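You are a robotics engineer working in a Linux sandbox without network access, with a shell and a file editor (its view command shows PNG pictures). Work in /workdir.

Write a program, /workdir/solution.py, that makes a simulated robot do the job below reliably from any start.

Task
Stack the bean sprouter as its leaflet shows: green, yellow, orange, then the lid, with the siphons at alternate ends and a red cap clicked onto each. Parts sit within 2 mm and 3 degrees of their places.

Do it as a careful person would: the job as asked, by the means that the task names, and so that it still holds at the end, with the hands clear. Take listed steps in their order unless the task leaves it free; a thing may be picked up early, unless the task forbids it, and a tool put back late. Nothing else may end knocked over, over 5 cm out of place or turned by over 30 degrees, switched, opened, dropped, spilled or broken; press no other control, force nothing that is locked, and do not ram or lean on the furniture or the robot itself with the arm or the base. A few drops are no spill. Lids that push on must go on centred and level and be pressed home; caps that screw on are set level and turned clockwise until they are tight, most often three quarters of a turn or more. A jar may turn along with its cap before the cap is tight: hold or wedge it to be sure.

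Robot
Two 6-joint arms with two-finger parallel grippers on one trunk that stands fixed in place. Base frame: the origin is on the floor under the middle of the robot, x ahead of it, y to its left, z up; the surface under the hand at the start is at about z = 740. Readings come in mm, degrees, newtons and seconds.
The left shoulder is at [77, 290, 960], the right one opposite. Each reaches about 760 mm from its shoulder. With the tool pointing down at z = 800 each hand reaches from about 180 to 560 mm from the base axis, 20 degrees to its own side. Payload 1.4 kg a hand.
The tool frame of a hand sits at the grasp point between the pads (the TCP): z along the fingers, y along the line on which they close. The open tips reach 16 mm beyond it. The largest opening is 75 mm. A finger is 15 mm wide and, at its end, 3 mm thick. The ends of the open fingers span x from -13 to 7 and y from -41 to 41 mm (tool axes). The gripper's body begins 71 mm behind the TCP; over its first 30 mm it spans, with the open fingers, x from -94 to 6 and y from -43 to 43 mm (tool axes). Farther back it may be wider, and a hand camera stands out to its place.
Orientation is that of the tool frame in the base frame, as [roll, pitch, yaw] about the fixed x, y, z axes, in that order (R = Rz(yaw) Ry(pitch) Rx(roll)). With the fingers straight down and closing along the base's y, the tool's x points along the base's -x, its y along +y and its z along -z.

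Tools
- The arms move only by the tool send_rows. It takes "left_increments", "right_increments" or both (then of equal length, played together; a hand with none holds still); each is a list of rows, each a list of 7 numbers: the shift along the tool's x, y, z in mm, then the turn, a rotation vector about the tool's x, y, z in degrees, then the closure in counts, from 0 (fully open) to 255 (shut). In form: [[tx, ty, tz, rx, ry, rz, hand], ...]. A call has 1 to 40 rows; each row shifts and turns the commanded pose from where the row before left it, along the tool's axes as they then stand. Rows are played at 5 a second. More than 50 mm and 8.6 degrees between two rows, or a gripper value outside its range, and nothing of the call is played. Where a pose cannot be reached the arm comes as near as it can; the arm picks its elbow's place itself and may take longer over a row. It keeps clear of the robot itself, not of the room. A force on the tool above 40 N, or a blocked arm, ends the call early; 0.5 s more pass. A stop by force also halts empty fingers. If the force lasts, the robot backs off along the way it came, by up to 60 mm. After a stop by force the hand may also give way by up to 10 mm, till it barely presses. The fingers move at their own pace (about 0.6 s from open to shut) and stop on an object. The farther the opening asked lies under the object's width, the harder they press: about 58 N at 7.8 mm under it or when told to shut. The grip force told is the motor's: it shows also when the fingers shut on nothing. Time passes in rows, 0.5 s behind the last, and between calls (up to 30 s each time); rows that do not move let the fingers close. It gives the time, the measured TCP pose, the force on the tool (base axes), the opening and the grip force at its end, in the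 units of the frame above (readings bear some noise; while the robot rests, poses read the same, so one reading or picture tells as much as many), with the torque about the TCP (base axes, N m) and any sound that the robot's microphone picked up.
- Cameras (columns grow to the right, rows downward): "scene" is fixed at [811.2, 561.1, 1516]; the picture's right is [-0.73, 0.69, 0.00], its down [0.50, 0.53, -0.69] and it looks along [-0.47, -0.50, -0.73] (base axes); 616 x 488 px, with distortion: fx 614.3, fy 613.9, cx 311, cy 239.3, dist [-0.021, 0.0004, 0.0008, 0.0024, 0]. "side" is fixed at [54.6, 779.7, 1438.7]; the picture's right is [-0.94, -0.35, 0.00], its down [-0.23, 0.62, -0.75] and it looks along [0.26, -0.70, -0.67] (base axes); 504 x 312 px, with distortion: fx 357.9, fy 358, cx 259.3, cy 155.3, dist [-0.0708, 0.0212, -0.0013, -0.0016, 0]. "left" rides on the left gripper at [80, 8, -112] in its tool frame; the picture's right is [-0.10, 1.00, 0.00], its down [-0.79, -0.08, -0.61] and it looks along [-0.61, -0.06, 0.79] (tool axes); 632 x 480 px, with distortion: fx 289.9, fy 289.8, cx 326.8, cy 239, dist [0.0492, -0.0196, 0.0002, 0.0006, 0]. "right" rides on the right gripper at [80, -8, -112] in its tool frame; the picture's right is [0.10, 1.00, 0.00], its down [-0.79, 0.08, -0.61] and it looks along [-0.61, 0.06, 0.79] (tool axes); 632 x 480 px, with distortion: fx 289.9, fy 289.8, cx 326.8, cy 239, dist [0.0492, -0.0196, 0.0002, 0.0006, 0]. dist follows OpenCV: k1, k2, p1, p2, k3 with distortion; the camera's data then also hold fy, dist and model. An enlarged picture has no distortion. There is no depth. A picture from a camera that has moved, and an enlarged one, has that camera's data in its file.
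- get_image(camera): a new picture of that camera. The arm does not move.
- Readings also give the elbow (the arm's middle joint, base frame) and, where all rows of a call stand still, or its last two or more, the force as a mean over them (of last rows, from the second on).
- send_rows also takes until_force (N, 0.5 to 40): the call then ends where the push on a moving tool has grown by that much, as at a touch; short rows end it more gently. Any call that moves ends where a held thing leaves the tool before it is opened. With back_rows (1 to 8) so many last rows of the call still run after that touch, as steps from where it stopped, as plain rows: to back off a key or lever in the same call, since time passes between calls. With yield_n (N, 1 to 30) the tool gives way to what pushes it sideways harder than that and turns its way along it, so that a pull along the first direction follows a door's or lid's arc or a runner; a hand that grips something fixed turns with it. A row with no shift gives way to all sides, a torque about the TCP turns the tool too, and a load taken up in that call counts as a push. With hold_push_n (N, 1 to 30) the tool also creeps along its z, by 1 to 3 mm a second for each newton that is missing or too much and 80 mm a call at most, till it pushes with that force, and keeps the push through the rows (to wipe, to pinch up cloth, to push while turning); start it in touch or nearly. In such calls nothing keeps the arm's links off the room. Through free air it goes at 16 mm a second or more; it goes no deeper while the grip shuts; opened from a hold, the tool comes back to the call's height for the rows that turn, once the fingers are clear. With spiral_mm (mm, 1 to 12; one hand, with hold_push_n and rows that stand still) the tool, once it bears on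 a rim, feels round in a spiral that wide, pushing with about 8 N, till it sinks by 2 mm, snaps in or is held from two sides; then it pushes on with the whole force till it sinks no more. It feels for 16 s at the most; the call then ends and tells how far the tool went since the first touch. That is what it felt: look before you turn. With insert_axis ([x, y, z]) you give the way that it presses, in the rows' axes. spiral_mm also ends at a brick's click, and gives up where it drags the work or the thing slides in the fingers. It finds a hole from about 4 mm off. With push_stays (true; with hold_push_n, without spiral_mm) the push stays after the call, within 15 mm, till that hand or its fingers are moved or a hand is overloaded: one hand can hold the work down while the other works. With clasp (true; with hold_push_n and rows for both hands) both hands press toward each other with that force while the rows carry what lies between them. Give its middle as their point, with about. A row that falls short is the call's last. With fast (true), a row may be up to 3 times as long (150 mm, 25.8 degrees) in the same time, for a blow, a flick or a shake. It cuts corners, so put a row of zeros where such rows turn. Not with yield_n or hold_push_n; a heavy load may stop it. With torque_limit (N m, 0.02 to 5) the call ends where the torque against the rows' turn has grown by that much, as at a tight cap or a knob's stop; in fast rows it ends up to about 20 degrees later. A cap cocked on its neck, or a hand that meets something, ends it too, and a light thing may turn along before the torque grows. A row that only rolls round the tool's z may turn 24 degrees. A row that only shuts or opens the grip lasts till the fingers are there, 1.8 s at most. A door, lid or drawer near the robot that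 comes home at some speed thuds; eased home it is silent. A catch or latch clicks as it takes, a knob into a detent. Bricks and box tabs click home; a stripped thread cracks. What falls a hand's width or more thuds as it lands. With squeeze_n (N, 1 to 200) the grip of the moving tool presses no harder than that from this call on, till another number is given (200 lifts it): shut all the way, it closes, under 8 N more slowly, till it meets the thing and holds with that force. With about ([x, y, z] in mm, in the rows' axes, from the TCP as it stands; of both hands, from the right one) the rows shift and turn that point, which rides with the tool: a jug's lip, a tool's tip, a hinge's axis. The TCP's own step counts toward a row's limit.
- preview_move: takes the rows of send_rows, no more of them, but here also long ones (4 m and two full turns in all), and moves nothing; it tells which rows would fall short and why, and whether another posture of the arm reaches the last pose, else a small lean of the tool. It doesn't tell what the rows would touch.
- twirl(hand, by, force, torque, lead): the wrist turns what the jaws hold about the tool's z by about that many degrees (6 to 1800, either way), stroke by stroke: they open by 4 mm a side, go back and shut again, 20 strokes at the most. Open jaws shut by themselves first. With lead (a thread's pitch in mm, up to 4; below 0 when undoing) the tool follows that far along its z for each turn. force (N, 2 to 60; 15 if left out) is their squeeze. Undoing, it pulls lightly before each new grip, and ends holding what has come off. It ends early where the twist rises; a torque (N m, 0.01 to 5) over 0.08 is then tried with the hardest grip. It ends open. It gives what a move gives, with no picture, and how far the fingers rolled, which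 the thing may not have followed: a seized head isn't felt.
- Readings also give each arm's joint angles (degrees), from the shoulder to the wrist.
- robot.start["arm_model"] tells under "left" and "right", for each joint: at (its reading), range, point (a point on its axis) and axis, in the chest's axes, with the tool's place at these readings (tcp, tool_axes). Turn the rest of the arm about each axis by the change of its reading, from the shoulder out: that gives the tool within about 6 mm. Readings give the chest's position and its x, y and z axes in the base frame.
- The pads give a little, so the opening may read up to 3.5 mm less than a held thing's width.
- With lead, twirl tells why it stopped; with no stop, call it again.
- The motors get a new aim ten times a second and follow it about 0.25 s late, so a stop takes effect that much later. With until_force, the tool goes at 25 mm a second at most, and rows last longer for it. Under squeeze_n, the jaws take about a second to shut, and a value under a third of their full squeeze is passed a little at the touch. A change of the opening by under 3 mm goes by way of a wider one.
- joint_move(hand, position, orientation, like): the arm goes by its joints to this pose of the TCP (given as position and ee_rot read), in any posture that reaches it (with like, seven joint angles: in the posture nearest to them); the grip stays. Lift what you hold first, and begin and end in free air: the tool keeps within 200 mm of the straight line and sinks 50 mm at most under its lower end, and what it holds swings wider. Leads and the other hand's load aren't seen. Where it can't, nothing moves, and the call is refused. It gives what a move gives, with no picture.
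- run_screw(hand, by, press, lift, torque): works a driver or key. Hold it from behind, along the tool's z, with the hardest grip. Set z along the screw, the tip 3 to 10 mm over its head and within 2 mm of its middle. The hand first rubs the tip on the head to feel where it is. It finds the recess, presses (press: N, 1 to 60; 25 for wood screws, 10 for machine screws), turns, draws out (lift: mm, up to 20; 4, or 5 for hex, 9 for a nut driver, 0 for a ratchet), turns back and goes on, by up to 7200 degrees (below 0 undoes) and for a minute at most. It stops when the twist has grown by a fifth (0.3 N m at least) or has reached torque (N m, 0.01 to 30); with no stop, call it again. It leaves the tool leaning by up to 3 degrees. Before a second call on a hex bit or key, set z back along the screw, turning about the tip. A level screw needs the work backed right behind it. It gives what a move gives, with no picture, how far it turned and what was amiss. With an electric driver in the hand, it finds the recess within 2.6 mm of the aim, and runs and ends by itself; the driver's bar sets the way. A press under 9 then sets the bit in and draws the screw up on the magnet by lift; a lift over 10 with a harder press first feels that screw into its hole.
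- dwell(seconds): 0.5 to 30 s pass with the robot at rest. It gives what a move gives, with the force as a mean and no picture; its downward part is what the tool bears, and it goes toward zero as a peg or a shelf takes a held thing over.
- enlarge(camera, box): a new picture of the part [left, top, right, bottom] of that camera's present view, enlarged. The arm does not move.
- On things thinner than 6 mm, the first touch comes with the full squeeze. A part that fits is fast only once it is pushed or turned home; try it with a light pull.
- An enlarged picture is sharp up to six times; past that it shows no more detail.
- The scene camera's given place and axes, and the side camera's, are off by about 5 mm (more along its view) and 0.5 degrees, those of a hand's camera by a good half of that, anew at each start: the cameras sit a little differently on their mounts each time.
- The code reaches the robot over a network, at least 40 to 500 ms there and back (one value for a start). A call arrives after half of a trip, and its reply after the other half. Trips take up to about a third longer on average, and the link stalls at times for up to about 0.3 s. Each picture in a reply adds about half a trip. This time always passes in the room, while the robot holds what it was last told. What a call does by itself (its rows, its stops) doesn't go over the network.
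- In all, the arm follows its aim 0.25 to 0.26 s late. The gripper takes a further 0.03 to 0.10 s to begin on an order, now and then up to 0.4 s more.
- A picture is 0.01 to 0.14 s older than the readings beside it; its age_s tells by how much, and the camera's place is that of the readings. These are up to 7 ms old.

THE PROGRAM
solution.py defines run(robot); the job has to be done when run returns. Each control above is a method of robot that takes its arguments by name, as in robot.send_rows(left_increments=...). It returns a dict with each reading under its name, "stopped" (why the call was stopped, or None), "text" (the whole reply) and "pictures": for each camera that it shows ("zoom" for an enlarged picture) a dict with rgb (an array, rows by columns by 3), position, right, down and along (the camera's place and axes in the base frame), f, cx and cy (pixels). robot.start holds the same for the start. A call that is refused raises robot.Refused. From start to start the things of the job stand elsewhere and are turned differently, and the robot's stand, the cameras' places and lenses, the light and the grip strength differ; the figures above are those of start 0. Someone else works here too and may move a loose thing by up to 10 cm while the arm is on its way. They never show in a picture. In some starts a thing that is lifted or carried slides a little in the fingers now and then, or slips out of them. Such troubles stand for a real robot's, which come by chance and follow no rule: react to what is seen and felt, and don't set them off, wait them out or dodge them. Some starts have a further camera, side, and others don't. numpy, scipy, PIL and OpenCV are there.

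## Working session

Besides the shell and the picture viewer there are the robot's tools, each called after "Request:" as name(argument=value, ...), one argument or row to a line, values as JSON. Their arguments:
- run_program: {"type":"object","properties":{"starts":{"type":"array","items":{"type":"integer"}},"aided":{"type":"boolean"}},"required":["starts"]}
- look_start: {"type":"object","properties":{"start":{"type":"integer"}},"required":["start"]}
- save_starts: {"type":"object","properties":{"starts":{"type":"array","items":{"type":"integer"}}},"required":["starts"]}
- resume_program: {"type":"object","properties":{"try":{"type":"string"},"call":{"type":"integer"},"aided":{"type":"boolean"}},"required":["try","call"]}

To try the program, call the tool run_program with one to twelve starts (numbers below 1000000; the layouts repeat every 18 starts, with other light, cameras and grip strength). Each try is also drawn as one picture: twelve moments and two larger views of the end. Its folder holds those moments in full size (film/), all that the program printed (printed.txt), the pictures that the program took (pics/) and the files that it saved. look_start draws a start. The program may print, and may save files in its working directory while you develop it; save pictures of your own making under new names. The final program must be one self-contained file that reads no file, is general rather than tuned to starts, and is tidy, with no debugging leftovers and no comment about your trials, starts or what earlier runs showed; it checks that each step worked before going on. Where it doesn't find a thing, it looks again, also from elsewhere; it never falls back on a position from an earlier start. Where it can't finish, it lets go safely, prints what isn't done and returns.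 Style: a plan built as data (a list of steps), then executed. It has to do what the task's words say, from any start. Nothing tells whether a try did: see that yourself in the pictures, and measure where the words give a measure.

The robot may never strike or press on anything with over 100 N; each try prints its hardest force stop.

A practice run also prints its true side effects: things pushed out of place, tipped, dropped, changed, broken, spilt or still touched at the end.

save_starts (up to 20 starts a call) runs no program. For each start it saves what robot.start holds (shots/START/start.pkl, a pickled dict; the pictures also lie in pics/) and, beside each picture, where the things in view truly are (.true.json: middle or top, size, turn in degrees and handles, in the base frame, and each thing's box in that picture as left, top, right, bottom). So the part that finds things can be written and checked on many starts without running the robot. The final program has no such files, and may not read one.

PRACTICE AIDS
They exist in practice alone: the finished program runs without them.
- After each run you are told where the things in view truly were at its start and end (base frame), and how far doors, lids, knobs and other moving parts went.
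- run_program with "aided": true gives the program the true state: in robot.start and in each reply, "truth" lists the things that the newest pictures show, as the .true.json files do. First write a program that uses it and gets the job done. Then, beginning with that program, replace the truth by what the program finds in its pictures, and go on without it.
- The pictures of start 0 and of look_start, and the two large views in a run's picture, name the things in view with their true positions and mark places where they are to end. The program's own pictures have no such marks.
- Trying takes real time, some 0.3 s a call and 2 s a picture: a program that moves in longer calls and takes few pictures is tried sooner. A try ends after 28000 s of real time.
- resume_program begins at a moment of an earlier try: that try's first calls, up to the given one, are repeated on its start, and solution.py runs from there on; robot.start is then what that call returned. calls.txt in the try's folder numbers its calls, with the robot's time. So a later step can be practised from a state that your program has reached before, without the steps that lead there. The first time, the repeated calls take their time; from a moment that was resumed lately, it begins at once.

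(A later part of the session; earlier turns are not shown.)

```bash
cd /workdir; cat dev/src/80_job.py
```

```text
# ------------------------------------------------------------------ the job

class Job:
    def __init__(self, robot):
        self.world = World(robot.start)
        self.eyes = Eyes(robot, self.world)
        self.mover = Mover(robot, self.world)
        self.planner = Planner(self.world)
        self.troubles = (Trouble, robot.Refused)
        self.plumb = {"dish": pose()}
        self.picked_at = None
        self.fruitless = 0

    def search(self, found, near):
        """Looks from where the hands are, and then from elsewhere, until found() holds."""
        grid = [np.array([x, y, TABLE]) for x in (270, 430, 590) for y in (-300, -120, 60, 240, 420)]
        for point in [None] + sorted([near] + grid, key=lambda point: norm(point - near)):
            hands = HANDS
            if point is not None:
                hands = (min(HANDS, key=lambda hand: norm(point - self.world.arms[hand].base)),)
                try:
                    self.mover.watch(hands[0], point)
                except Trouble:
                    continue
            for camera in self.eyes.fixed + hands:
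                self.eyes.scan(camera)
            log("missing", set(PARTS) - self.world.known)  # DEV
            if found():
                return

    def require(self, names):
        """Searches for those of the parts that are missing; at least one has to be known."""
        world = self.world
        missing = [name for name in names if name not in world.known]
        if missing:
            self.search(lambda: world.known.issuperset(names), world.frame(missing[0])[:3, 3])
        if world.known.isdisjoint(names):
            self.fruitless += 1
            raise Trouble(f"can't find {names[0]}")

    def survey(self):
        world = self.world
        for hand in HANDS:
            self.eyes.find_fingers(hand)
        self.search(lambda: world.known == set(PARTS) and world.leaflet is not None, np.array([450, 60, TABLE]))
        if world.known != set(PARTS):
            raise Trouble("can't find " + ", ".join(sorted(set(PARTS) - world.known)))
        self.planner.note_ground()
        self.eyes.surveyed = True

    def refresh(self):
        """Checks that the parts are where they were, and looks round for those that aren't."""
        world = self.world
        scans = [self.eyes.scan(camera) for camera in HANDS + ("scene",)]
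        doubted = [name for name in world.in_view() if {scan[name] for scan in scans} - {None} == {False}]
        world.known -= {name for name in doubted if not self.eyes.look(self.eyes.lenses, [name])[name]}
        if world.known != set(PARTS):
            self.search(lambda: True, np.zeros(3))

    def expect(self, cameras, names, hidden=()):
        """Looks at parts; what isn't seen has to be searched for, but a cap between the fingers is felt."""
        first = self.eyes.look(cameras, names)
        lost = [name for name in names if not (first[name] or name in CAPS and name in self.world.parent)]
        second = self.eyes.look([camera for camera in self.eyes.lenses if camera not in cameras], lost)
        if lost:
            self.eyes.scan(cameras[0])
        for name in lost:
            if not second[name] and (name not in hidden or False in (first[name], second[name])):
                self.world.known -= {name} - set(self.world.parent)
                raise Trouble(f"{name} not seen where expected")

    def goal(self, move):
        if move.base is None:
            return move.seat
        return (self.world.frame(move.base) if move.name in CAPS else self.footing(move.base)) @ move.seat

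    def footing(self, base):
        """What the next tier is lined up with: it makes up for most of what the stack has strayed from the dish."""
        plumb = self.plumb[base]
        return self.world.frame(base) @ between(pose(), plumb, 0.7 / max(norm(plumb[:2, 3]), 1) ** 0.5)

    def make_room(self, hand, stops, point):
        """The idle hand goes where it sees a point and is out of the way of a hand that visits the stops."""
        arm, hovers = self.world.arms[hand], [shift(z=60) @ T for T in stops]
        way = [T for A, B in zip([self.world.frame(hand)] + hovers, hovers) for T in arm.arc(A, B)]
        self.mover.watch(other(hand), point, way + stops)

    def pick(self, move):
        world, mover, name, hand = self.world, self.mover, move.name, move.hand
        arm, planned = world.arms[hand], world.frame(name)
        arm.opening, arm.width = move.width + WIDE, move.width
        mover.travel(hand, shift(z=HOVER) @ planned @ move.grasp)
        for height in (HOVER - 10, 0):
            self.expect([hand], [name], hidden=[name])
            if norm(to_vector(inv(planned) @ world.frame(name))) > 14:
                raise Trouble(f"{name} has moved")
            target = shift(z=height) @ world.frame(name) @ move.grasp
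            mover.line(hand, target, 5)
            if world.frame(hand)[2, 3] - target[2, 3] > 10:
                raise Trouble(f"the fingers met something on their way to {name}")
            mover.settle(hand, target, 1.5)
        self.expect([hand], [name], hidden=[name])
        miss = to_vector(inv(world.frame(hand)) @ world.frame(name) @ move.grasp)
        log("grasp miss", miss)  # DEV
        if norm(miss) > 7:
            raise Trouble(f"{name} has moved")
        mover.settle(hand, world.frame(name) @ move.grasp, 1.8)
        mover.grip(hand, 0)
        world.loosen(name, 1.5, 0.4, 1, 1.5)
        if not 0.4 < arm.gap / arm.width < 1.6:
            raise Trouble(f"the fingers have not closed on {name}")
        self.eyes.look([hand], [name])
        world.attach(name, hand)
        self.picked_at = world.frame(hand)

    def lift(self, hand):
        """Raises a load, first drawing it out from under what overhangs it."""
        world, name, start = self.world, self.world.load(hand), self.world.frame(hand)

        def way(offset):
            low, out = shift(z=7) @ start, shift(*offset, 7) @ start
            top = shift(*offset, HOVER + 15) @ start
            return straight(start, low, 4) + [low] + straight(low, out, 8) + [out] + straight(out, top, 10)

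        def merit(offset):
            room = clearance(self.mover.swept(hand, way(offset)), world.blocks([name])).min()
            return min(room, 7) - norm(offset) / 15

        offsets = itertools.product((0, 15, 30, 45, -15), (0, -15, 15))
        self.mover.follow(hand, way(max(offsets, key=merit)))
        world.loosen(name, 0.4, 0.4 if name in CAPS else 2, 1.5, 0.5)
        self.expect([hand], [name])

    def put_down(self, hand, tool):
        """Sets the load on the table, with the tool about at the given pose."""
        world, name = self.world, self.world.load(hand)
        self.make_room(hand, [tool], tool[:3, 3])
        self.mover.travel(hand, shift(z=HOVER) @ tool)
        self.eyes.scan(hand)
        self.mover.settle(hand, shift(z=HOVER - 10) @ tool, 1.5)
        for _ in range(2):
            self.mover.lower(hand, max(lowest(kind_of(name), world.frame(name)) - TABLE, 0) + 1.5)
        self.release(hand)
        world.known.discard(name)

    def miss(self, move):
        """The held part's pose in its goal's frame; a cap's turn doesn't count."""
        T = inv(self.goal(move)) @ self.world.frame(move.name)
        return T @ turn(z=-yaw_of(T)) if move.name in CAPS else T

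    def aim(self, move, offset):
        """The tool pose that has the held part so far from its goal."""
        goal = self.goal(move)
        return goal @ shift(*offset) @ inv(goal @ self.miss(move)) @ self.world.frame(move.hand)

    def place(self, move):
        """Lines the held part up over its base by sight and lowers it, again if it doesn't go home."""
        world, name, hand = self.world, move.name, move.hand
        self.expect([other(hand)], [move.base])
        tool = self.goal(move) @ inv(world.belief.mean[name])
        fumble(move)  # DEV
        self.mover.travel(hand, shift(z=HOVER + 8 * (name in CAPS)) @ tool)
        middle = (self.goal(move) + world.frame(move.base))[:3, 3] / 2 + (0, 0, 25)
        self.make_room(hand, [tool], middle)
        self.expect(self.eyes.all_cameras(hand), [move.base, name])
        drift = np.zeros(2)
        for count in range(PROBES):
            radius = np.clip(0.25 * (count - 2), 0, 1.6) * (name in CAPS)
            aside = radius * np.array([math.cos(2.4 * count), math.sin(2.4 * count)]) - drift
            aside = sabotage(move, count, aside)  # DEV
            self.mover.rise(hand)
            start = self.line_up(move, aside)
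            if norm(start - aside) > 1.5 or not self.enter(move):
                continue
            end = self.miss(move)[:2, 3]
            if self.click(move) if name in CAPS else self.centred(name, move.base, 1.0, 0.55 + 0.15 * count):
                return self.release(hand)
            drift = np.clip(0.5 * (drift + end - start), -0.6, 0.6)
        raise Trouble(f"{name} doesn't go into its place")

    def line_up(self, move, aside):
        """Holds the part just above where it enters its base; returns how far beside its goal it is."""
        for count in range(5):
            self.mover.approach(move.hand, self.aim(move, (*aside, ENTRY[kind_of(move.name)] + 3.5)), 0.6)
            self.world.loosen(move.name, 0.15, 0.15, 0.3, 0.1)
            self.expect(self.eyes.all_cameras(move.hand), [move.base, move.name], hidden=[move.base])
            miss = to_vector(self.miss(move))
            log("miss", miss, _truths(self, move))  # DEV
            if norm(miss[:2] - aside) < 0.7 + 0.1 * count and abs(miss[5]) < 0.7:
                break
        return miss[:2]

    def enter(self, move):
        """Lowers the part by a short stroke that stops just short of its seat; tells whether it went in."""
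        world, name, hand = self.world, move.name, move.hand
        entry, unstrained = ENTRY[kind_of(name)], copy.deepcopy(world.belief)

        def loosen():
            world.loosen(name, 0.5, 0.7, 1, 0.5)
            world.loosen(move.base, 0.4, 0, 0, 0.3)

        for _ in range(2):
            self.mover.lower(hand, self.miss(move)[2, 3] - (entry - 6.2))
            if name not in CAPS or self.miss(move)[2, 3] > entry - 4.5:
                loosen()
                self.eyes.look(self.eyes.all_cameras(hand), [move.base, name])
            miss = self.miss(move)
            log("enter", to_vector(miss), _truths(self, move))  # DEV
            if entry - miss[2, 3] > (3 if name in CAPS else 4.3):
                return True
            if entry - miss[2, 3] < 1 or norm(miss[:2, 3]) > 2.2:
                break
        # What gave way under the touch springs back.
        world.belief = unstrained
        loosen()
        return False

    def click(self, move):
        """Presses a cap that is on its siphon, harder if it doesn't click; tells whether it can be let go."""
        world = self.world
        for beyond in (4, 2, 2):
            self.mover.lower(move.hand, max(self.miss(move)[2, 3], 0) + beyond)
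            if not world.clicked:
                world.loosen(move.name, 0.7, 1, 1.5, 0.7)
                self.eyes.look(self.eyes.all_cameras(move.hand), [move.base, move.name])
                log("unclicked", to_vector(self.miss(move)))  # DEV
            if world.clicked or self.miss(move)[2, 3] > 10:
                return world.clicked
        return True

    def release(self, hand):
        world, name = self.world, self.world.load(hand)
        world.attach(name, None)
        world.loosen(name, 1.5, 1.5, 1.5, 1.5)
        self.mover.grip(hand, world.arms[hand].width + LOOSE)
        self.mover.rise(hand, HOVER + 8)

    def offset(self, name, base):
        """How far a part is from its place on a base: across, up, and in degrees."""
        miss = to_vector(self.world.seating(name, base)[1])
        return np.array([norm(miss[:2]), abs(miss[2]), 0 if name in CAPS else norm(miss[3:])])

    def sits(self, name, base):
        """Whether a part is on its base: a cap by its click, or else as the pictures show it."""
        world = self.world
        if name in CAPS and world.clicked:
            return True
        if name not in world.known or self.offset(name, base).max() > 8:
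            return False
        world.loosen(base, 0.5, 0, 0, 0.3)
        seen = self.eyes.look(HANDS + self.eyes.fixed, [name, base])[name]
        log_sits(self, name, base)  # DEV
        return seen and (self.offset(name, base) < ((1.5, 1, 2) if name in CAPS else (4, 2.5, 2))).all()

    def centred(self, name, base, allowed, tolerance):
        """Whether a tier is in line with the one below and with the dish, or else within a tolerance of its footing."""
        below = self.world.frame(base)
        *strays, miss = (norm((inv(T) @ self.world.frame(name))[:2, 3])
                         for T in (below, below @ self.plumb[base], self.footing(base)))
        return max(strays) < allowed or miss < tolerance

    def measure_stack(self, name, base):
        """Looks at the whole stack, to learn where the dish is under each tier."""
        world = self.world
        world.rest(name, base, 0.1)
        world.loosen(name, 0.5, 0, 0, 0.3)
        tiers = world.restack(name)
        self.eyes.look(HANDS + self.eyes.fixed, tiers)
        log_sits(self, name, base)  # DEV
        log_stack(self, name, base)  # DEV
        for tier in tiers:
            dish = inv(world.frame(tier)) @ world.frame("dish")
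            self.plumb[tier] = level(*dish[:2, 3], 0, wrap(yaw_of(dish), 180))

    def recover(self):
        """Draws the hands back from what they are close to, and sets down what they hold."""
        world = self.world
        for hand in HANDS:
            name = world.load(hand)
            if name in CAPS and world.clicked:
                self.release(hand)
                continue
            balls = self.mover.swept(hand, [world.frame(hand)])[0]
            if clearance(balls, world.blocks([name], solid=True)) < 8 or balls[:, 2].min() < TABLE + 40:
                if not name:
                    self.mover.grip(hand, max(world.arms[hand].opening, world.arms[hand].width + LOOSE))
                self.mover.retreat(hand)
            if name:
                self.put_down(hand, self.picked_at)

    def attempt(self, step, names):
        """Brings one of the parts to its place, or to where it can be grasped for that."""
        self.refresh()
        self.require([step.base])
        self.require(names)
        options = [self.planner.first_seat()] if step.base == "dish" else seats(step.part, step.base)
        move = self.planner.plan([name for name in names if name in self.world.known], step.base, options)
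        self.planner.failed[move.hand].append(self.world.frame(move.name) @ move.grasp)
        self.execute(move)
        self.planner.failed[move.hand].pop()

    def execute(self, move):
        log_move(self, move)  # DEV
        goal = self.goal(move)
        self.make_room(move.hand, [self.world.frame(move.name) @ move.grasp, goal @ move.grasp], goal[:3, 3])
        self.pick(move)
        if move.name in CAPS and move.base and self.offset(move.name, move.base)[0] < 5:
            self.click(move)
            return self.release(move.hand)
        self.lift(move.hand)
        if move.base is None:
            self.put_down(move.hand, move.seat @ move.grasp)
        else:
            self.place(move)

    def perform(self, step):
        """Does a step; after a cap, its tray is checked once more."""
        self.assemble(step)
        if step.part == "cap":
            self.assemble(Step(step.base, self.world.reopen(step.base)))

    def assemble(self, step):
        world = self.world
        world.clicked, tolerance = False, 0.8
        names = [name for name in PARTS if kind_of(name) == step.part and name not in world.base_of]
        for _ in range(ATTEMPTS):
            try:
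                self.recover()
                name = min(names, key=lambda name: self.offset(name, step.base).max())
                if self.sits(name, step.base):
                    world.join(name, step.base)
                    if name in CAPS:
                        return
                    self.measure_stack(name, step.base)
                    if self.centred(name, step.base, 1.4, tolerance):
                        return
                    world.reopen(name)
                    tolerance += 0.25
                self.attempt(step, names)
            except self.troubles as trouble:
                print(f"{step.part} onto {step.base}: {trouble}")
                if self.fruitless == 2:
                    break
        raise Trouble("too many attempts")

    def withdraw(self):
        """Lets go of what is held and takes both hands clear of everything."""
        top = [name for name in self.world.base_of if name not in CAPS][-1:]
        for count in range(3):
            try:
                for hand in filter(self.world.load, HANDS) if count else ():
                    self.abandon(hand)
                self.recover()
                for hand, name in itertools.product(HANDS, top):
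                    self.mover.watch(hand, self.world.frame(name)[:3, 3])
                return
            except self.troubles as trouble:
                print(f"withdrawing: {trouble}")

    def abandon(self, hand):
        """Lowers a load that can't be taken back until it rests on something, and lets go."""
        now, name = self.world.frame(hand), self.world.load(hand)
        down = shift(z=TABLE - lowest(kind_of(name), self.world.frame(name))) @ now
        self.mover.play(hand, self.mover.readings(hand, straight(now, down, 5)), until_force=8)
        self.release(hand)


def run(robot):
    robot = spy(robot)  # DEV
    job, remaining = Job(robot), list(PLAN)
    DEVS["job"] = job  # DEV
    try:
        job.survey()
        while remaining:
            job.perform(remaining[0])
            remaining.pop(0)
            DEVS["last"] = DEVS["n"]  # DEV
    except job.troubles as trouble:
        print(f"Giving up: {trouble}")
    job.withdraw()
    for step in remaining:
        print(f"Not done: {step.part} onto {step.base}")
    if not remaining:
        print("The sprouter is stacked.")
```

```bash
cd /workdir; cat dev/src/50_eyes.py dev/src/70_planner.py
```

```text
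# ------------------------------------------------------------------ looking

Sight = namedtuple("Sight", "view name piece", defaults=[None])


def verdict(fit):
    """Whether a fit shows the part about where it is believed to be; None if too little is in view."""
    if fit.seen > 0.14 and fit.support > 0.6 and fit.surprise < 5:
        return True
    return False if fit.seen > 0.5 else None


def agreement(fits):
    return sum((fit.support - 0.02 * min(fit.surprise, 10)) * min(fit.seen, 0.5) for fit in fits)


class Eyes:
    """Takes pictures and brings the world up to date with them."""

    def __init__(self, robot, world):
        self.robot, self.world = robot, world
        self.surveyed = False
        self.leaflet_score = 0.73
        self.lenses = {camera: View(picture) for camera, picture in robot.start["pictures"].items()}
        self.fixed = tuple(camera for camera in self.lenses if camera not in HANDS)

    def take(self, camera, points=None):
        """A new view, enlarged about the points if they are given; None if they are out of the picture."""
        lens = self.lenses[camera]
        lens.pose = self.world.frame(camera + " camera")
        low, high = np.zeros(2), lens.size
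        if points is not None:
            pixels = lens.project(points)
            low, high = np.maximum(pixels.min(0), 0), np.minimum(pixels.max(0), lens.size)
            if (high - low < 4).any():
                return None
        share = max(((high - low + 8) / lens.size).max(), 1 / 6)
        if share > 0.7:
            reply = self.robot.get_image(camera=camera)
        else:
            size = share * lens.size
            corner = np.clip((low + high - size) / 2, 0, lens.size - size)
            reply = self.robot.enlarge(camera=camera, box=[int(value) for value in (*corner, *(corner + size))])
        self.world.listen(reply)
        view = View(reply["pictures"].get("zoom") or reply["pictures"][camera], camera)
        view.pose = lens.pose
        if camera in HANDS:
            for hull in finger_hulls(self.world.arms[camera].gap):
                view.hide(apply(self.world.frame(camera), hull), 1.0)
        return view

    def all_cameras(self, hand):
        return (hand, other(hand)) + self.fixed

    def around(self, name, T=None):
        T = self.world.frame(name) if T is None else T
        return apply(T, corners(kind_of(name), 10))

    def find_fingers(self, hand):
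        """Learns how the hand's camera sits from where it sees the open fingers."""
        view = self.take(hand)
        view.hidden[:] = 0
        T = self.world.frame(hand)
        fit = fit_pose(view, "fingers", T, self.doubt(view, hand), T, 8)
        if fit.support > 0.7:
            self.accept(view, hand, fit)

    def noise(self, view, name):
        """What even a good fit is off by; a picture tells least about the distance."""
        depth = 0.005 * apply(inv(self.world.frame(name)), view.pose[:3, 3])
        return spread(0.12, 0.12, 0.2, 0.15, 0.15, 0.08) + np.pad(np.outer(depth, depth), (0, 3))

    def doubt(self, view, name):
        return self.world.belief.doubt(*self.world.relation(view.camera + " camera", name)) + self.noise(view, name)

    def match(self, view, name, start=None, reach=None, slack=0.0, piece=None):
        """Fits a part, or a piece of it, leaving out what the other parts and the arms hide."""
        world = self.world
        view.pose, guess = world.frame(view.camera + " camera"), world.frame(name)
        doubt = self.doubt(view, name) + slack
        reach = reach or min(1.5 + 2.5 * math.sqrt(np.trace(doubt[:3, :3])), 22)
        blocks = world.blocks([] if piece else [name], not piece and name not in CAPS)[world.leaflet is None:]
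        balls = np.vstack([world.balls(hand) for hand in HANDS if hand != view.camera]) * (1, 1, 1, 1.2)
        return fit_pose(view, piece or kind_of(name), guess, doubt, guess if start is None else start, reach,
                        blocks, balls, (name in world.base_of, name in world.covered))

    def accept(self, view, name, fit):
        relation = self.world.relation(view.camera + " camera", name)
        self.world.belief.update(*relation, inv(view.pose) @ fit.pose, fit.information, self.noise(view, name))
        view.pose = self.world.frame(view.camera + " camera")

    def review(self, sights):
        """Fits each sight in turn and takes in the good fits."""
        fits = []
        for view, name, piece in sights:
            fits.append(self.match(view, name, piece=piece))
            if verdict(fits[-1]):
                self.accept(view, name, fits[-1])
        return fits

    def explain(self, view, name, fit):
        """Tries whether a fit is poor because an arm has given way or the part has shifted; if so, takes that in."""
        world, chosen = self.world, {}
        function, names = world.relation(view.camera + " camera", name)
        arms = {source: spread(*world.GIVE) for source in names if source.endswith("offsets")}
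        shifted = {name: world.nudge(name)}
        held_cap = name in CAPS and name in world.parent
        if fit.seen < 0.2 or (arms and held_cap):
            return False
        for slack in [arms] * bool(arms) + [{**arms, **shifted}]:
            if fit.support < 0.85 or fit.surprise > 4:
                freer = self.match(view, name, slack=world.belief.effect(function, slack))
                needed = max((fit.support + 0.1) * (fit.surprise < 4), 0.8 if held_cap else 0.68)
                if verdict(freer) and freer.seen > 0.3 and freer.support > needed:
                    fit, chosen = freer, slack
        for source, covariance in chosen.items():
            world.belief.loosen(source, covariance)
            log("    loosened", source, view.camera, name)  # DEV
        if chosen:
            self.accept(view, name, fit)
        return bool(chosen)

    def reconsider(self, sights, fits):
        """Where several cameras contradict each other, tries a fresh start that begins with the fixed ones."""
        world, before = self.world, copy.deepcopy(self.world.belief)
        names = {sight.name for sight in sights}
        if len({sight.view.camera for sight in sights}) < 2 or names & world.covered:
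            return fits
        for hand in {sight.view.camera for sight in sights}.intersection(HANDS):
            world.belief.loosen(hand + " offsets", spread(*world.GIVE))
        for name in names.difference(CAPS):
            world.belief.loosen(name, world.nudge(name))
        self.review(sorted(sights, key=lambda sight: sight.view.camera in HANDS))
        second = self.review(sights)
        log("    reconsidered", round(agreement(second) - agreement(fits), 2))  # DEV
        if agreement(second) > agreement(fits) + 0.1:
            return second
        world.belief = before
        return fits

    def track(self, sights):
        """For each part sighted: whether some view shows it where it is believed to be, or None if none can tell."""
        world = self.world
        sights = [sight for sight in sights
                  if sight.view and (sight.name not in CAPS or sight.view.scale(world.frame(sight.name)[:3, 3]) > 1)]
        fits = self.review(sights)
        for i, (view, name, piece) in enumerate(sights):
            before = copy.deepcopy(world.belief)
            if not piece and name not in world.covered and self.explain(view, name, fits[i]):
                second = self.review(sights)
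                log("    loosened vote", round(agreement(second) - agreement(fits), 2))  # DEV
                if agreement(second) > agreement(fits):
                    fits = second
                else:
                    world.belief = before
        if {verdict(fit) for sight, fit in zip(sights, fits) if not sight.piece} >= {True, False}:
            fits = self.reconsider(sights, fits)
        verdicts = [(sight.piece or sight.name, verdict(fit)) for sight, fit in zip(sights, fits)]
        return {name: next((seen for seen in (True, False) if (name, seen) in verdicts), None) for name in PARTS}

    def look(self, cameras, names):
        """Tracks parts in enlarged pictures."""
        caps, boxes = [name for name in names if name in CAPS], [name for name in names if name not in CAPS]
        sights = []
        for camera in cameras:
            if boxes:
                view = self.take(camera, np.vstack([self.around(name) for name in boxes]))
                sights += [Sight(view, name) for name in boxes]
            for cap in caps:
                view = self.take(camera, np.vstack([self.around(cap), self.around(cap) - (0, 0, 12)]))
                sights += [Sight(view, cap)] + [Sight(view, name, "siphon") for name in boxes if cap in self.world.parent]
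        return self.track(sights)

    def aimed(self, view):
        """Whether it is known well enough which way the camera looks."""
        doubt = self.world.belief.doubt(*self.world.relation(None, view.camera + " camera"))
        return np.trace(doubt[3:5, 3:5]) < 2.5

    def scan(self, camera):
        """Tracks the known parts in a whole picture and looks for the others; returns the verdicts on the known."""
        world, view = self.world, self.take(camera)
        for name in world.in_view():
            if name in TRAYS and not self.aimed(view):
                self.recognise(view, name, box_candidates(view, name, world.frame(name)[2, 3]))
        verdicts = self.track([Sight(view, name) for name in world.in_view() if self.aimed(view)])
        for name in PARTS:
            view.pose = world.frame(camera + " camera")
            if name in world.known or not (name in TRAYS or self.aimed(view)):
                continue
            if name in CAPS:
                self.find_cap(view, name)
            else:
                height = world.frame(name)[2, 3] if name in world.base_of else TABLE
                self.recognise(view, name, box_candidates(view, name, height))
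        if (world.leaflet is None or not self.surveyed) and self.aimed(view):
            foot, score = leaflet_foot(view)
            log("leaflet", camera, round(score, 2), None if foot is None else foot[:2, 3])  # DEV
            if score > self.leaflet_score:
                world.leaflet, self.leaflet_score = foot, score
        return verdicts

    def vacant(self, name, T):
        """Whether a part could be at T, for all that is known of the others."""
        if min(norm(T[:2, 3] - arm.base[:2]) for arm in self.world.arms.values()) > 680:
            return False
        if self.world.leaflet is not None and apply(inv(self.world.leaflet), T[:3, 3])[0] > 60 * (name not in CAPS):
            return False
        rivals = [rival for rival in self.world.known if rival != name and (rival in CAPS) == (name in CAPS)]
        return all(norm((self.world.frame(rival) - T) @ (0, 0, 10, 1)) > (13 if name in CAPS else 30) for rival in rivals)

    def recognise(self, view, name, guesses):
        """Takes the guess that an enlarged picture bears out, if there is one."""
        world, new = self.world, name not in self.world.known
        former = world.belief.mean.get(name)
        for guess in guesses:
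            if not self.vacant(name, guess):
                continue
            if former is not None and guess[:3, 0] @ former[:3, 0] < 0:
                guess = guess @ turn(z=180)
            if new:
                world.belief.set(name, guess, spread(40, 40, 0.2, 0.15, 0.15, 15))
            fit = self.match(view, name, guess, 14)
            if fit.support < 0.4 or fit.seen < 0.45:
                continue
            close = self.take(view.camera, self.around(name, fit.pose))
            fit = self.match(close, name, fit.pose, 5)
            if fit.support < 0.72 or fit.seen < 0.45 or fit.surprise > 5:
                continue
            if new and name in TRAYS and name not in world.base_of:
                lead = siphon_contrast(close, fit.pose) - siphon_contrast(close, fit.pose @ turn(z=180))
                log("siphon", name, round(lead, 2))  # DEV
                if abs(lead) < 0.3:
                    continue
                if lead < 0:
                    world.belief.mean[name] = guess @ turn(z=180)
                    fit = self.match(close, name, fit.pose @ turn(z=180), 2)
            self.accept(close, name, fit)
            world.known.add(name)
            view.pose = close.pose
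            return
        if new and former is not None:
            world.belief.mean[name] = former

    def surface(self, view, pixel):
        """The height of what a small thing at this pixel rests on."""
        heights = [TABLE]
        for name in set(self.world.in_view()) - set(CAPS):
            T = self.world.frame(name) @ shift(z=FLOOR[name])
            if (np.abs(apply(inv(T), view.on_plane(pixel, T[2, 3] + CAP_RADIUS))[:2]) < HALF).all():
                heights.append(T[2, 3])
        return max(heights)

    def find_cap(self, view, name):
        """Tries the red spots in turn; once the work has begun, a cap may also lie or stand on its head."""
        world, former = self.world, self.world.belief.mean.get(name)
        near = (300, 100) if former is None else former[:2, 3]
        spots = [(view.on_plane(pixel, self.surface(view, pixel) + 9.5) - (0, 0, 9.5), area)
                 for pixel, area in red_spots(view)]
        for foot, area in sorted(spots, key=lambda spot: norm(spot[0][:2] - near)):
            if not (90 < area / view.scale(foot) ** 2 < 700 and self.vacant(name, shift(*foot))):
                continue
            box = self.around(name, shift(*foot))
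            close = self.take(view.camera, box)
            fits = [self.try_cap(close, name, shift(*foot) @ rest) for rest in cap_rests()[:None if self.surveyed else 1]]
            if not any(fit.support > 0.75 and fit.seen > 0.6 for fit in fits):
                continue
            poses = [fit.pose for fit in fits if fit.support > 0.45]
            if len(poses) > 1:
                views = [close] + [self.take(camera, box) for camera in self.lenses if camera != view.camera]
                poses.sort(key=lambda T: -sum(self.cap_likeness(each, name, T) for each in views if each))
                log("cap rests", [(round(tilt_of(T)), round(math.degrees(math.atan2(T[1, 2], T[0, 2]))), [round(float(self.cap_likeness(each, name, T)), 2) for each in views if each]) for T in poses[:4]], _truth("cap", poses[0]))  # DEV
            self.accept(close, name, self.try_cap(close, name, poses[0]))
            world.known.add(name)
            return
        if former is not None:
            world.belief.mean[name] = former

    def try_cap(self, view, name, guess):
        self.world.belief.set(name, guess, 0.0)
        self.world.loosen(name, 20, 0.2 if guess[2, 3] < TABLE + 0.1 else 0.5, 0.3, 20 * norm(guess[2, :2]))
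        return self.match(view, name, guess, 5)

    def cap_likeness(self, view, name, guess):
        """How well a view bears out a cap's pose: by its outline and, where that faces the camera, its hole."""
        fit = self.try_cap(view, name, guess)
        facing = ramp(-unit(apply(inv(fit.pose), view.pose[:3, 3]))[2], 0.25, 0.5)
        return fit.seen * fit.support * (1 + facing * np.clip(2 * (hole_contrast(view, fit.pose) - 0.25), -0.4, 0.4))

# ----------------------------------------------------------------- planning

Grasps = namedtuple("Grasps", "poses widths dislikes")
Move = namedtuple("Move", "cost name hand grasp width base seat")


def grasps(kind):
    """Tool poses in a part's frame, the part's width between the fingers, and how much each is disliked."""
    if kind == "cap":
        holds = [((0, 0, 15), yaw, 2 * CAP_RADIUS, 0.0) for yaw in range(0, 360, 15)]
    elif kind == "lid":
        holds = [((0, 0, 24), way + 90 * ends, 2 * HANDLE[1 - ends], ends) for way in (0, 180) for ends in (0, 1)]
    else:
        x, y = HALF - WALL / 2
        holds = [hold for side, way, offset in itertools.product((-1, 1), (0, 180), (0, -22, 22))
                 for hold in (((offset, side * y, 29), way, WALL, abs(offset) / 25),
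                              ((side * x, offset, 29), way + 90, WALL, 0.5 + 0.1 * side + abs(offset) / 25))]
    leans = range(-40, 51, 10) if kind == "cap" else range(-30, 41, 10)
    options = [(hand_pose(point, yaw, lean) @ shift(1.5, 0, -8), width, dislike + (lean / 22) ** 2)
               for point, yaw, width, dislike in holds for lean in leans]
    return Grasps(*map(np.array, zip(*options)))


class Planner:
    """Chooses the hand and the grasp, and a place to set a part down where one grasp won't do."""

    def __init__(self, world):
        self.world = world
        self.grasps = {step.part: grasps(step.part) for step in PLAN}
        self.failed = {hand: [] for hand in HANDS}
        self.ground = None

    def costs(self, poses, blocks, opening):
        """For each hand and tool pose, how tight it is there and above it for the joints and the fingers."""
        both = np.stack([poses, shift(z=HOVER) @ poses])
        near = [(B, half) for B, half in blocks if norm(B[:3, 3] - poses[:, :3, 3], axis=1).min() < norm(half) + 200]
        near += [(shift(z=TABLE - 106), np.array([2e3, 2e3, 100]))]
        costs = np.full((2, len(poses)), np.inf)
        for cost, hand in zip(costs, HANDS):
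            margin = self.world.margin(hand, both).min(0)
            able = margin > 3
            if able.any():
                gaps = np.broadcast_to(opening, able.shape)[able]
                room = np.minimum(*(clearance(self.world.arms[hand].balls(T[able], gaps), near) for T in both))
                tight = 3 * ramp(margin[able], 25, 3) ** 3 + 3 * ramp(room, 14, 2) ** 2
                reach = norm(poses[able, :2, 3] - self.world.arms[hand].base[:2], axis=1)
                cost[able] = np.where(room > 2, tight + reach / 1000, np.inf)
            for T in self.failed[hand]:
                alike = norm((poses - T)[:, :3, :3], axis=(1, 2)) < 0.5
                cost += (0.6 + 0.6 * alike) * (norm((poses - T)[:, :3, 3], axis=1) < 25)
        return costs

    def grasp_costs(self, kind, T, blocks, spare):
        return self.costs(T @ self.grasps[kind].poses, blocks, self.grasps[kind].widths + spare)

    def best(self, name, picking, placing, base, seat):
        poses, widths, dislikes = self.grasps[kind_of(name)]
        total = picking + placing + dislikes
        hand, grasp = np.unravel_index(np.argmin(total), total.shape)
        return Move(total[hand, grasp], name, HANDS[hand], poses[grasp], widths[grasp], base, seat)

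    def direct(self, names, base, below, options):
        """The best move of one of the parts to one of the seats on a base at below, and what placing costs."""
        kind = kind_of(names[0])
        blocks = self.world.blocks(names)
        placings = [self.grasp_costs(kind, below @ seat, blocks, LOOSE) for seat in options]
        moves = [self.best(name, picking, placing, base, seat)
                 for name, picking in zip(names, map(self.picking, names)) for seat, placing in zip(options, placings)]
        return min(moves, key=lambda move: move.cost), np.min(placings, 0)

    def picking(self, name):
        """What each grasp costs where the part is now; the hand's camera should see the part on the way in."""
        kind, T, blocks = kind_of(name), self.world.frame(name), self.world.blocks([name])
        cameras = (T @ self.grasps[kind].poses @ self.world.belief.mean["left camera"])[:, :3, 3]
        seen = in_sight(T[:3, 3] + (0, 0, 8), cameras, blocks, np.zeros((0, 4)))
        return self.grasp_costs(kind, T, blocks, WIDE) + 4 * ~seen

    def first_seat(self):
        """Which way round the first tray goes, so that all three are easiest to place."""
        def effort(seat):
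            below, total = self.world.frame("dish"), 0.0
            for name, base in zip(TRAYS, ("dish",) + TRAYS):
                seat = seat if base == "dish" else seats(name, base)[0]
                total += min(self.direct([name], base, below, [seat])[0].cost, 9)
                below = below @ seat
            return total
        return min(seats(TRAYS[0], "dish"), key=effort)

    def note_ground(self):
        """Where the parts stand, and between them, there is free table."""
        points = np.vstack([apply(self.world.frame(name), corners(kind_of(name))) for name in self.world.in_view()])
        self.ground = cv2.convexHull(points[:, :2].astype(np.float32))

    def free_places(self, name):
        """Level poses on the table where a part has room, the nearest first."""
        kind, T = kind_of(name), self.world.frame(name)
        steps, yaws = range(-450, 451, 25), (0,) if kind == "cap" else range(0, 360, 30)
        places = np.array([level(T[0, 3] + x, T[1, 3] + y, TABLE, yaw_of(T) + yaw)
                           for x, y in sorted(itertools.product(steps, steps), key=norm)
                           if cv2.pointPolygonTest(self.ground, (T[0, 3] + x, T[1, 3] + y), True) > 45 for yaw in yaws])
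        blocks = self.world.blocks([name], solid=True) + [(shift(60, 0, TABLE), np.array([100, 500, 100]))]
        return places[clearance(place_balls(places, part_balls(kind)), blocks) > 10]

    def turn_cap(self, name):
        """A move that stands a fallen cap on the table, or else lays it so that the next one can."""
        T, blocks, width = self.world.frame(name), self.world.blocks([name]), 2 * CAP_RADIUS
        middle, lying = apply(T, (0, 0, 11)), tilt_of(T) < 135
        places = self.free_places(name)[:, :3, 3] + (0, 0, 11)
        places = np.vstack([places[:10], places[10::1 + len(places) // 50]])
        yaws = np.arange(0, 360, 30)

        def holds(points, yaws, lean):
            poses = np.array([hand_pose(point, yaw, lean) @ shift(1, 0, -12) for point in points for yaw in yaws])
            return poses, self.costs(poses, blocks, width + WIDE) + norm(poses[:, :3, 3] - middle, axis=1) / 150

        turns, carries = [(40, -36), (-36, 40), (33, -35), (-28, 40)], [(0, 0), (20, 20), (-20, -20)]
        puts = {lean: holds(places, yaws, lean) for lean in set(itertools.chain(*turns, *carries))}
        raising = np.min([np.roll(puts[lean][1].min(0).reshape(len(places), -1), 6 * (lean > 0), 1) for lean, _ in turns], 0)
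        moves = []
        for lean, final in turns + carries:
            picks, picking = holds([middle], math.degrees(math.atan2(T[1, 2], T[0, 2])) + yaws[::3 if lying else 1], lean)
            for pick, first in zip(picks, picking.T):
                ends = puts[final][0] @ inv(pick) @ T
                x, y, z = ends[:, :3, 2].T
                later = raising[np.arange(len(ends)) // len(yaws), np.round(np.degrees(np.arctan2(y, x)) / 30).astype(int)]
                total = first[:, None] + puts[final][1] + 3 * abs(pick[:3, 1] @ T[:3, 2])
                total += np.select([z > 0.9, np.abs(z) < 0.4], [20 * (1 - z), 12 + later], 30 + later)
                hand, put = np.unravel_index(np.argmin(total), total.shape)
                moves.append(Move(total[hand, put], name, HANDS[hand], inv(T) @ pick, width, None, ends[put]))
        return min(moves, key=lambda move: move.cost)

    def plan(self, names, base, options):
        """The next move toward having one of the parts on its base; one that the stack would shut in goes first."""
        names = sorted(names, key=lambda name: self.world.beside(base, name))
        standing = [name for name in names if name not in CAPS or tilt_of(self.world.frame(name)) < 45]
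        urgent = [name for name in names if self.world.beside(base, name) < 90]
        for group in filter(None, [*zip(urgent), standing, *zip(names)]):
            move = self.carry(group, base, options) if group[0] in standing else self.turn_cap(group[0])
            if math.isfinite(move.cost):
                return move
        raise Trouble(f"no grasp brings {names[0]} nearer to its place")

    def carry(self, names, base, options):
        move, placing = self.direct(names, base, self.world.frame(base), options)
        if move.cost < 7:
            return move
        for name in names:
            kind, blocks, picking = kind_of(name), self.world.blocks([name]), self.picking(name)
            places = self.free_places(name)
            for T in list(places[:12]) + list(places[12::1 + 6 * (len(places) // 900)]):
                there = self.grasp_costs(kind, T, blocks, WIDE)
                first, second = self.best(name, picking, there, None, T), self.best(name, there, placing, base, None)
                cost = 3 + 0.7 * (first.cost + second.cost)
                if cost < move.cost:
                    move = first._replace(cost=cost)
        return move
```

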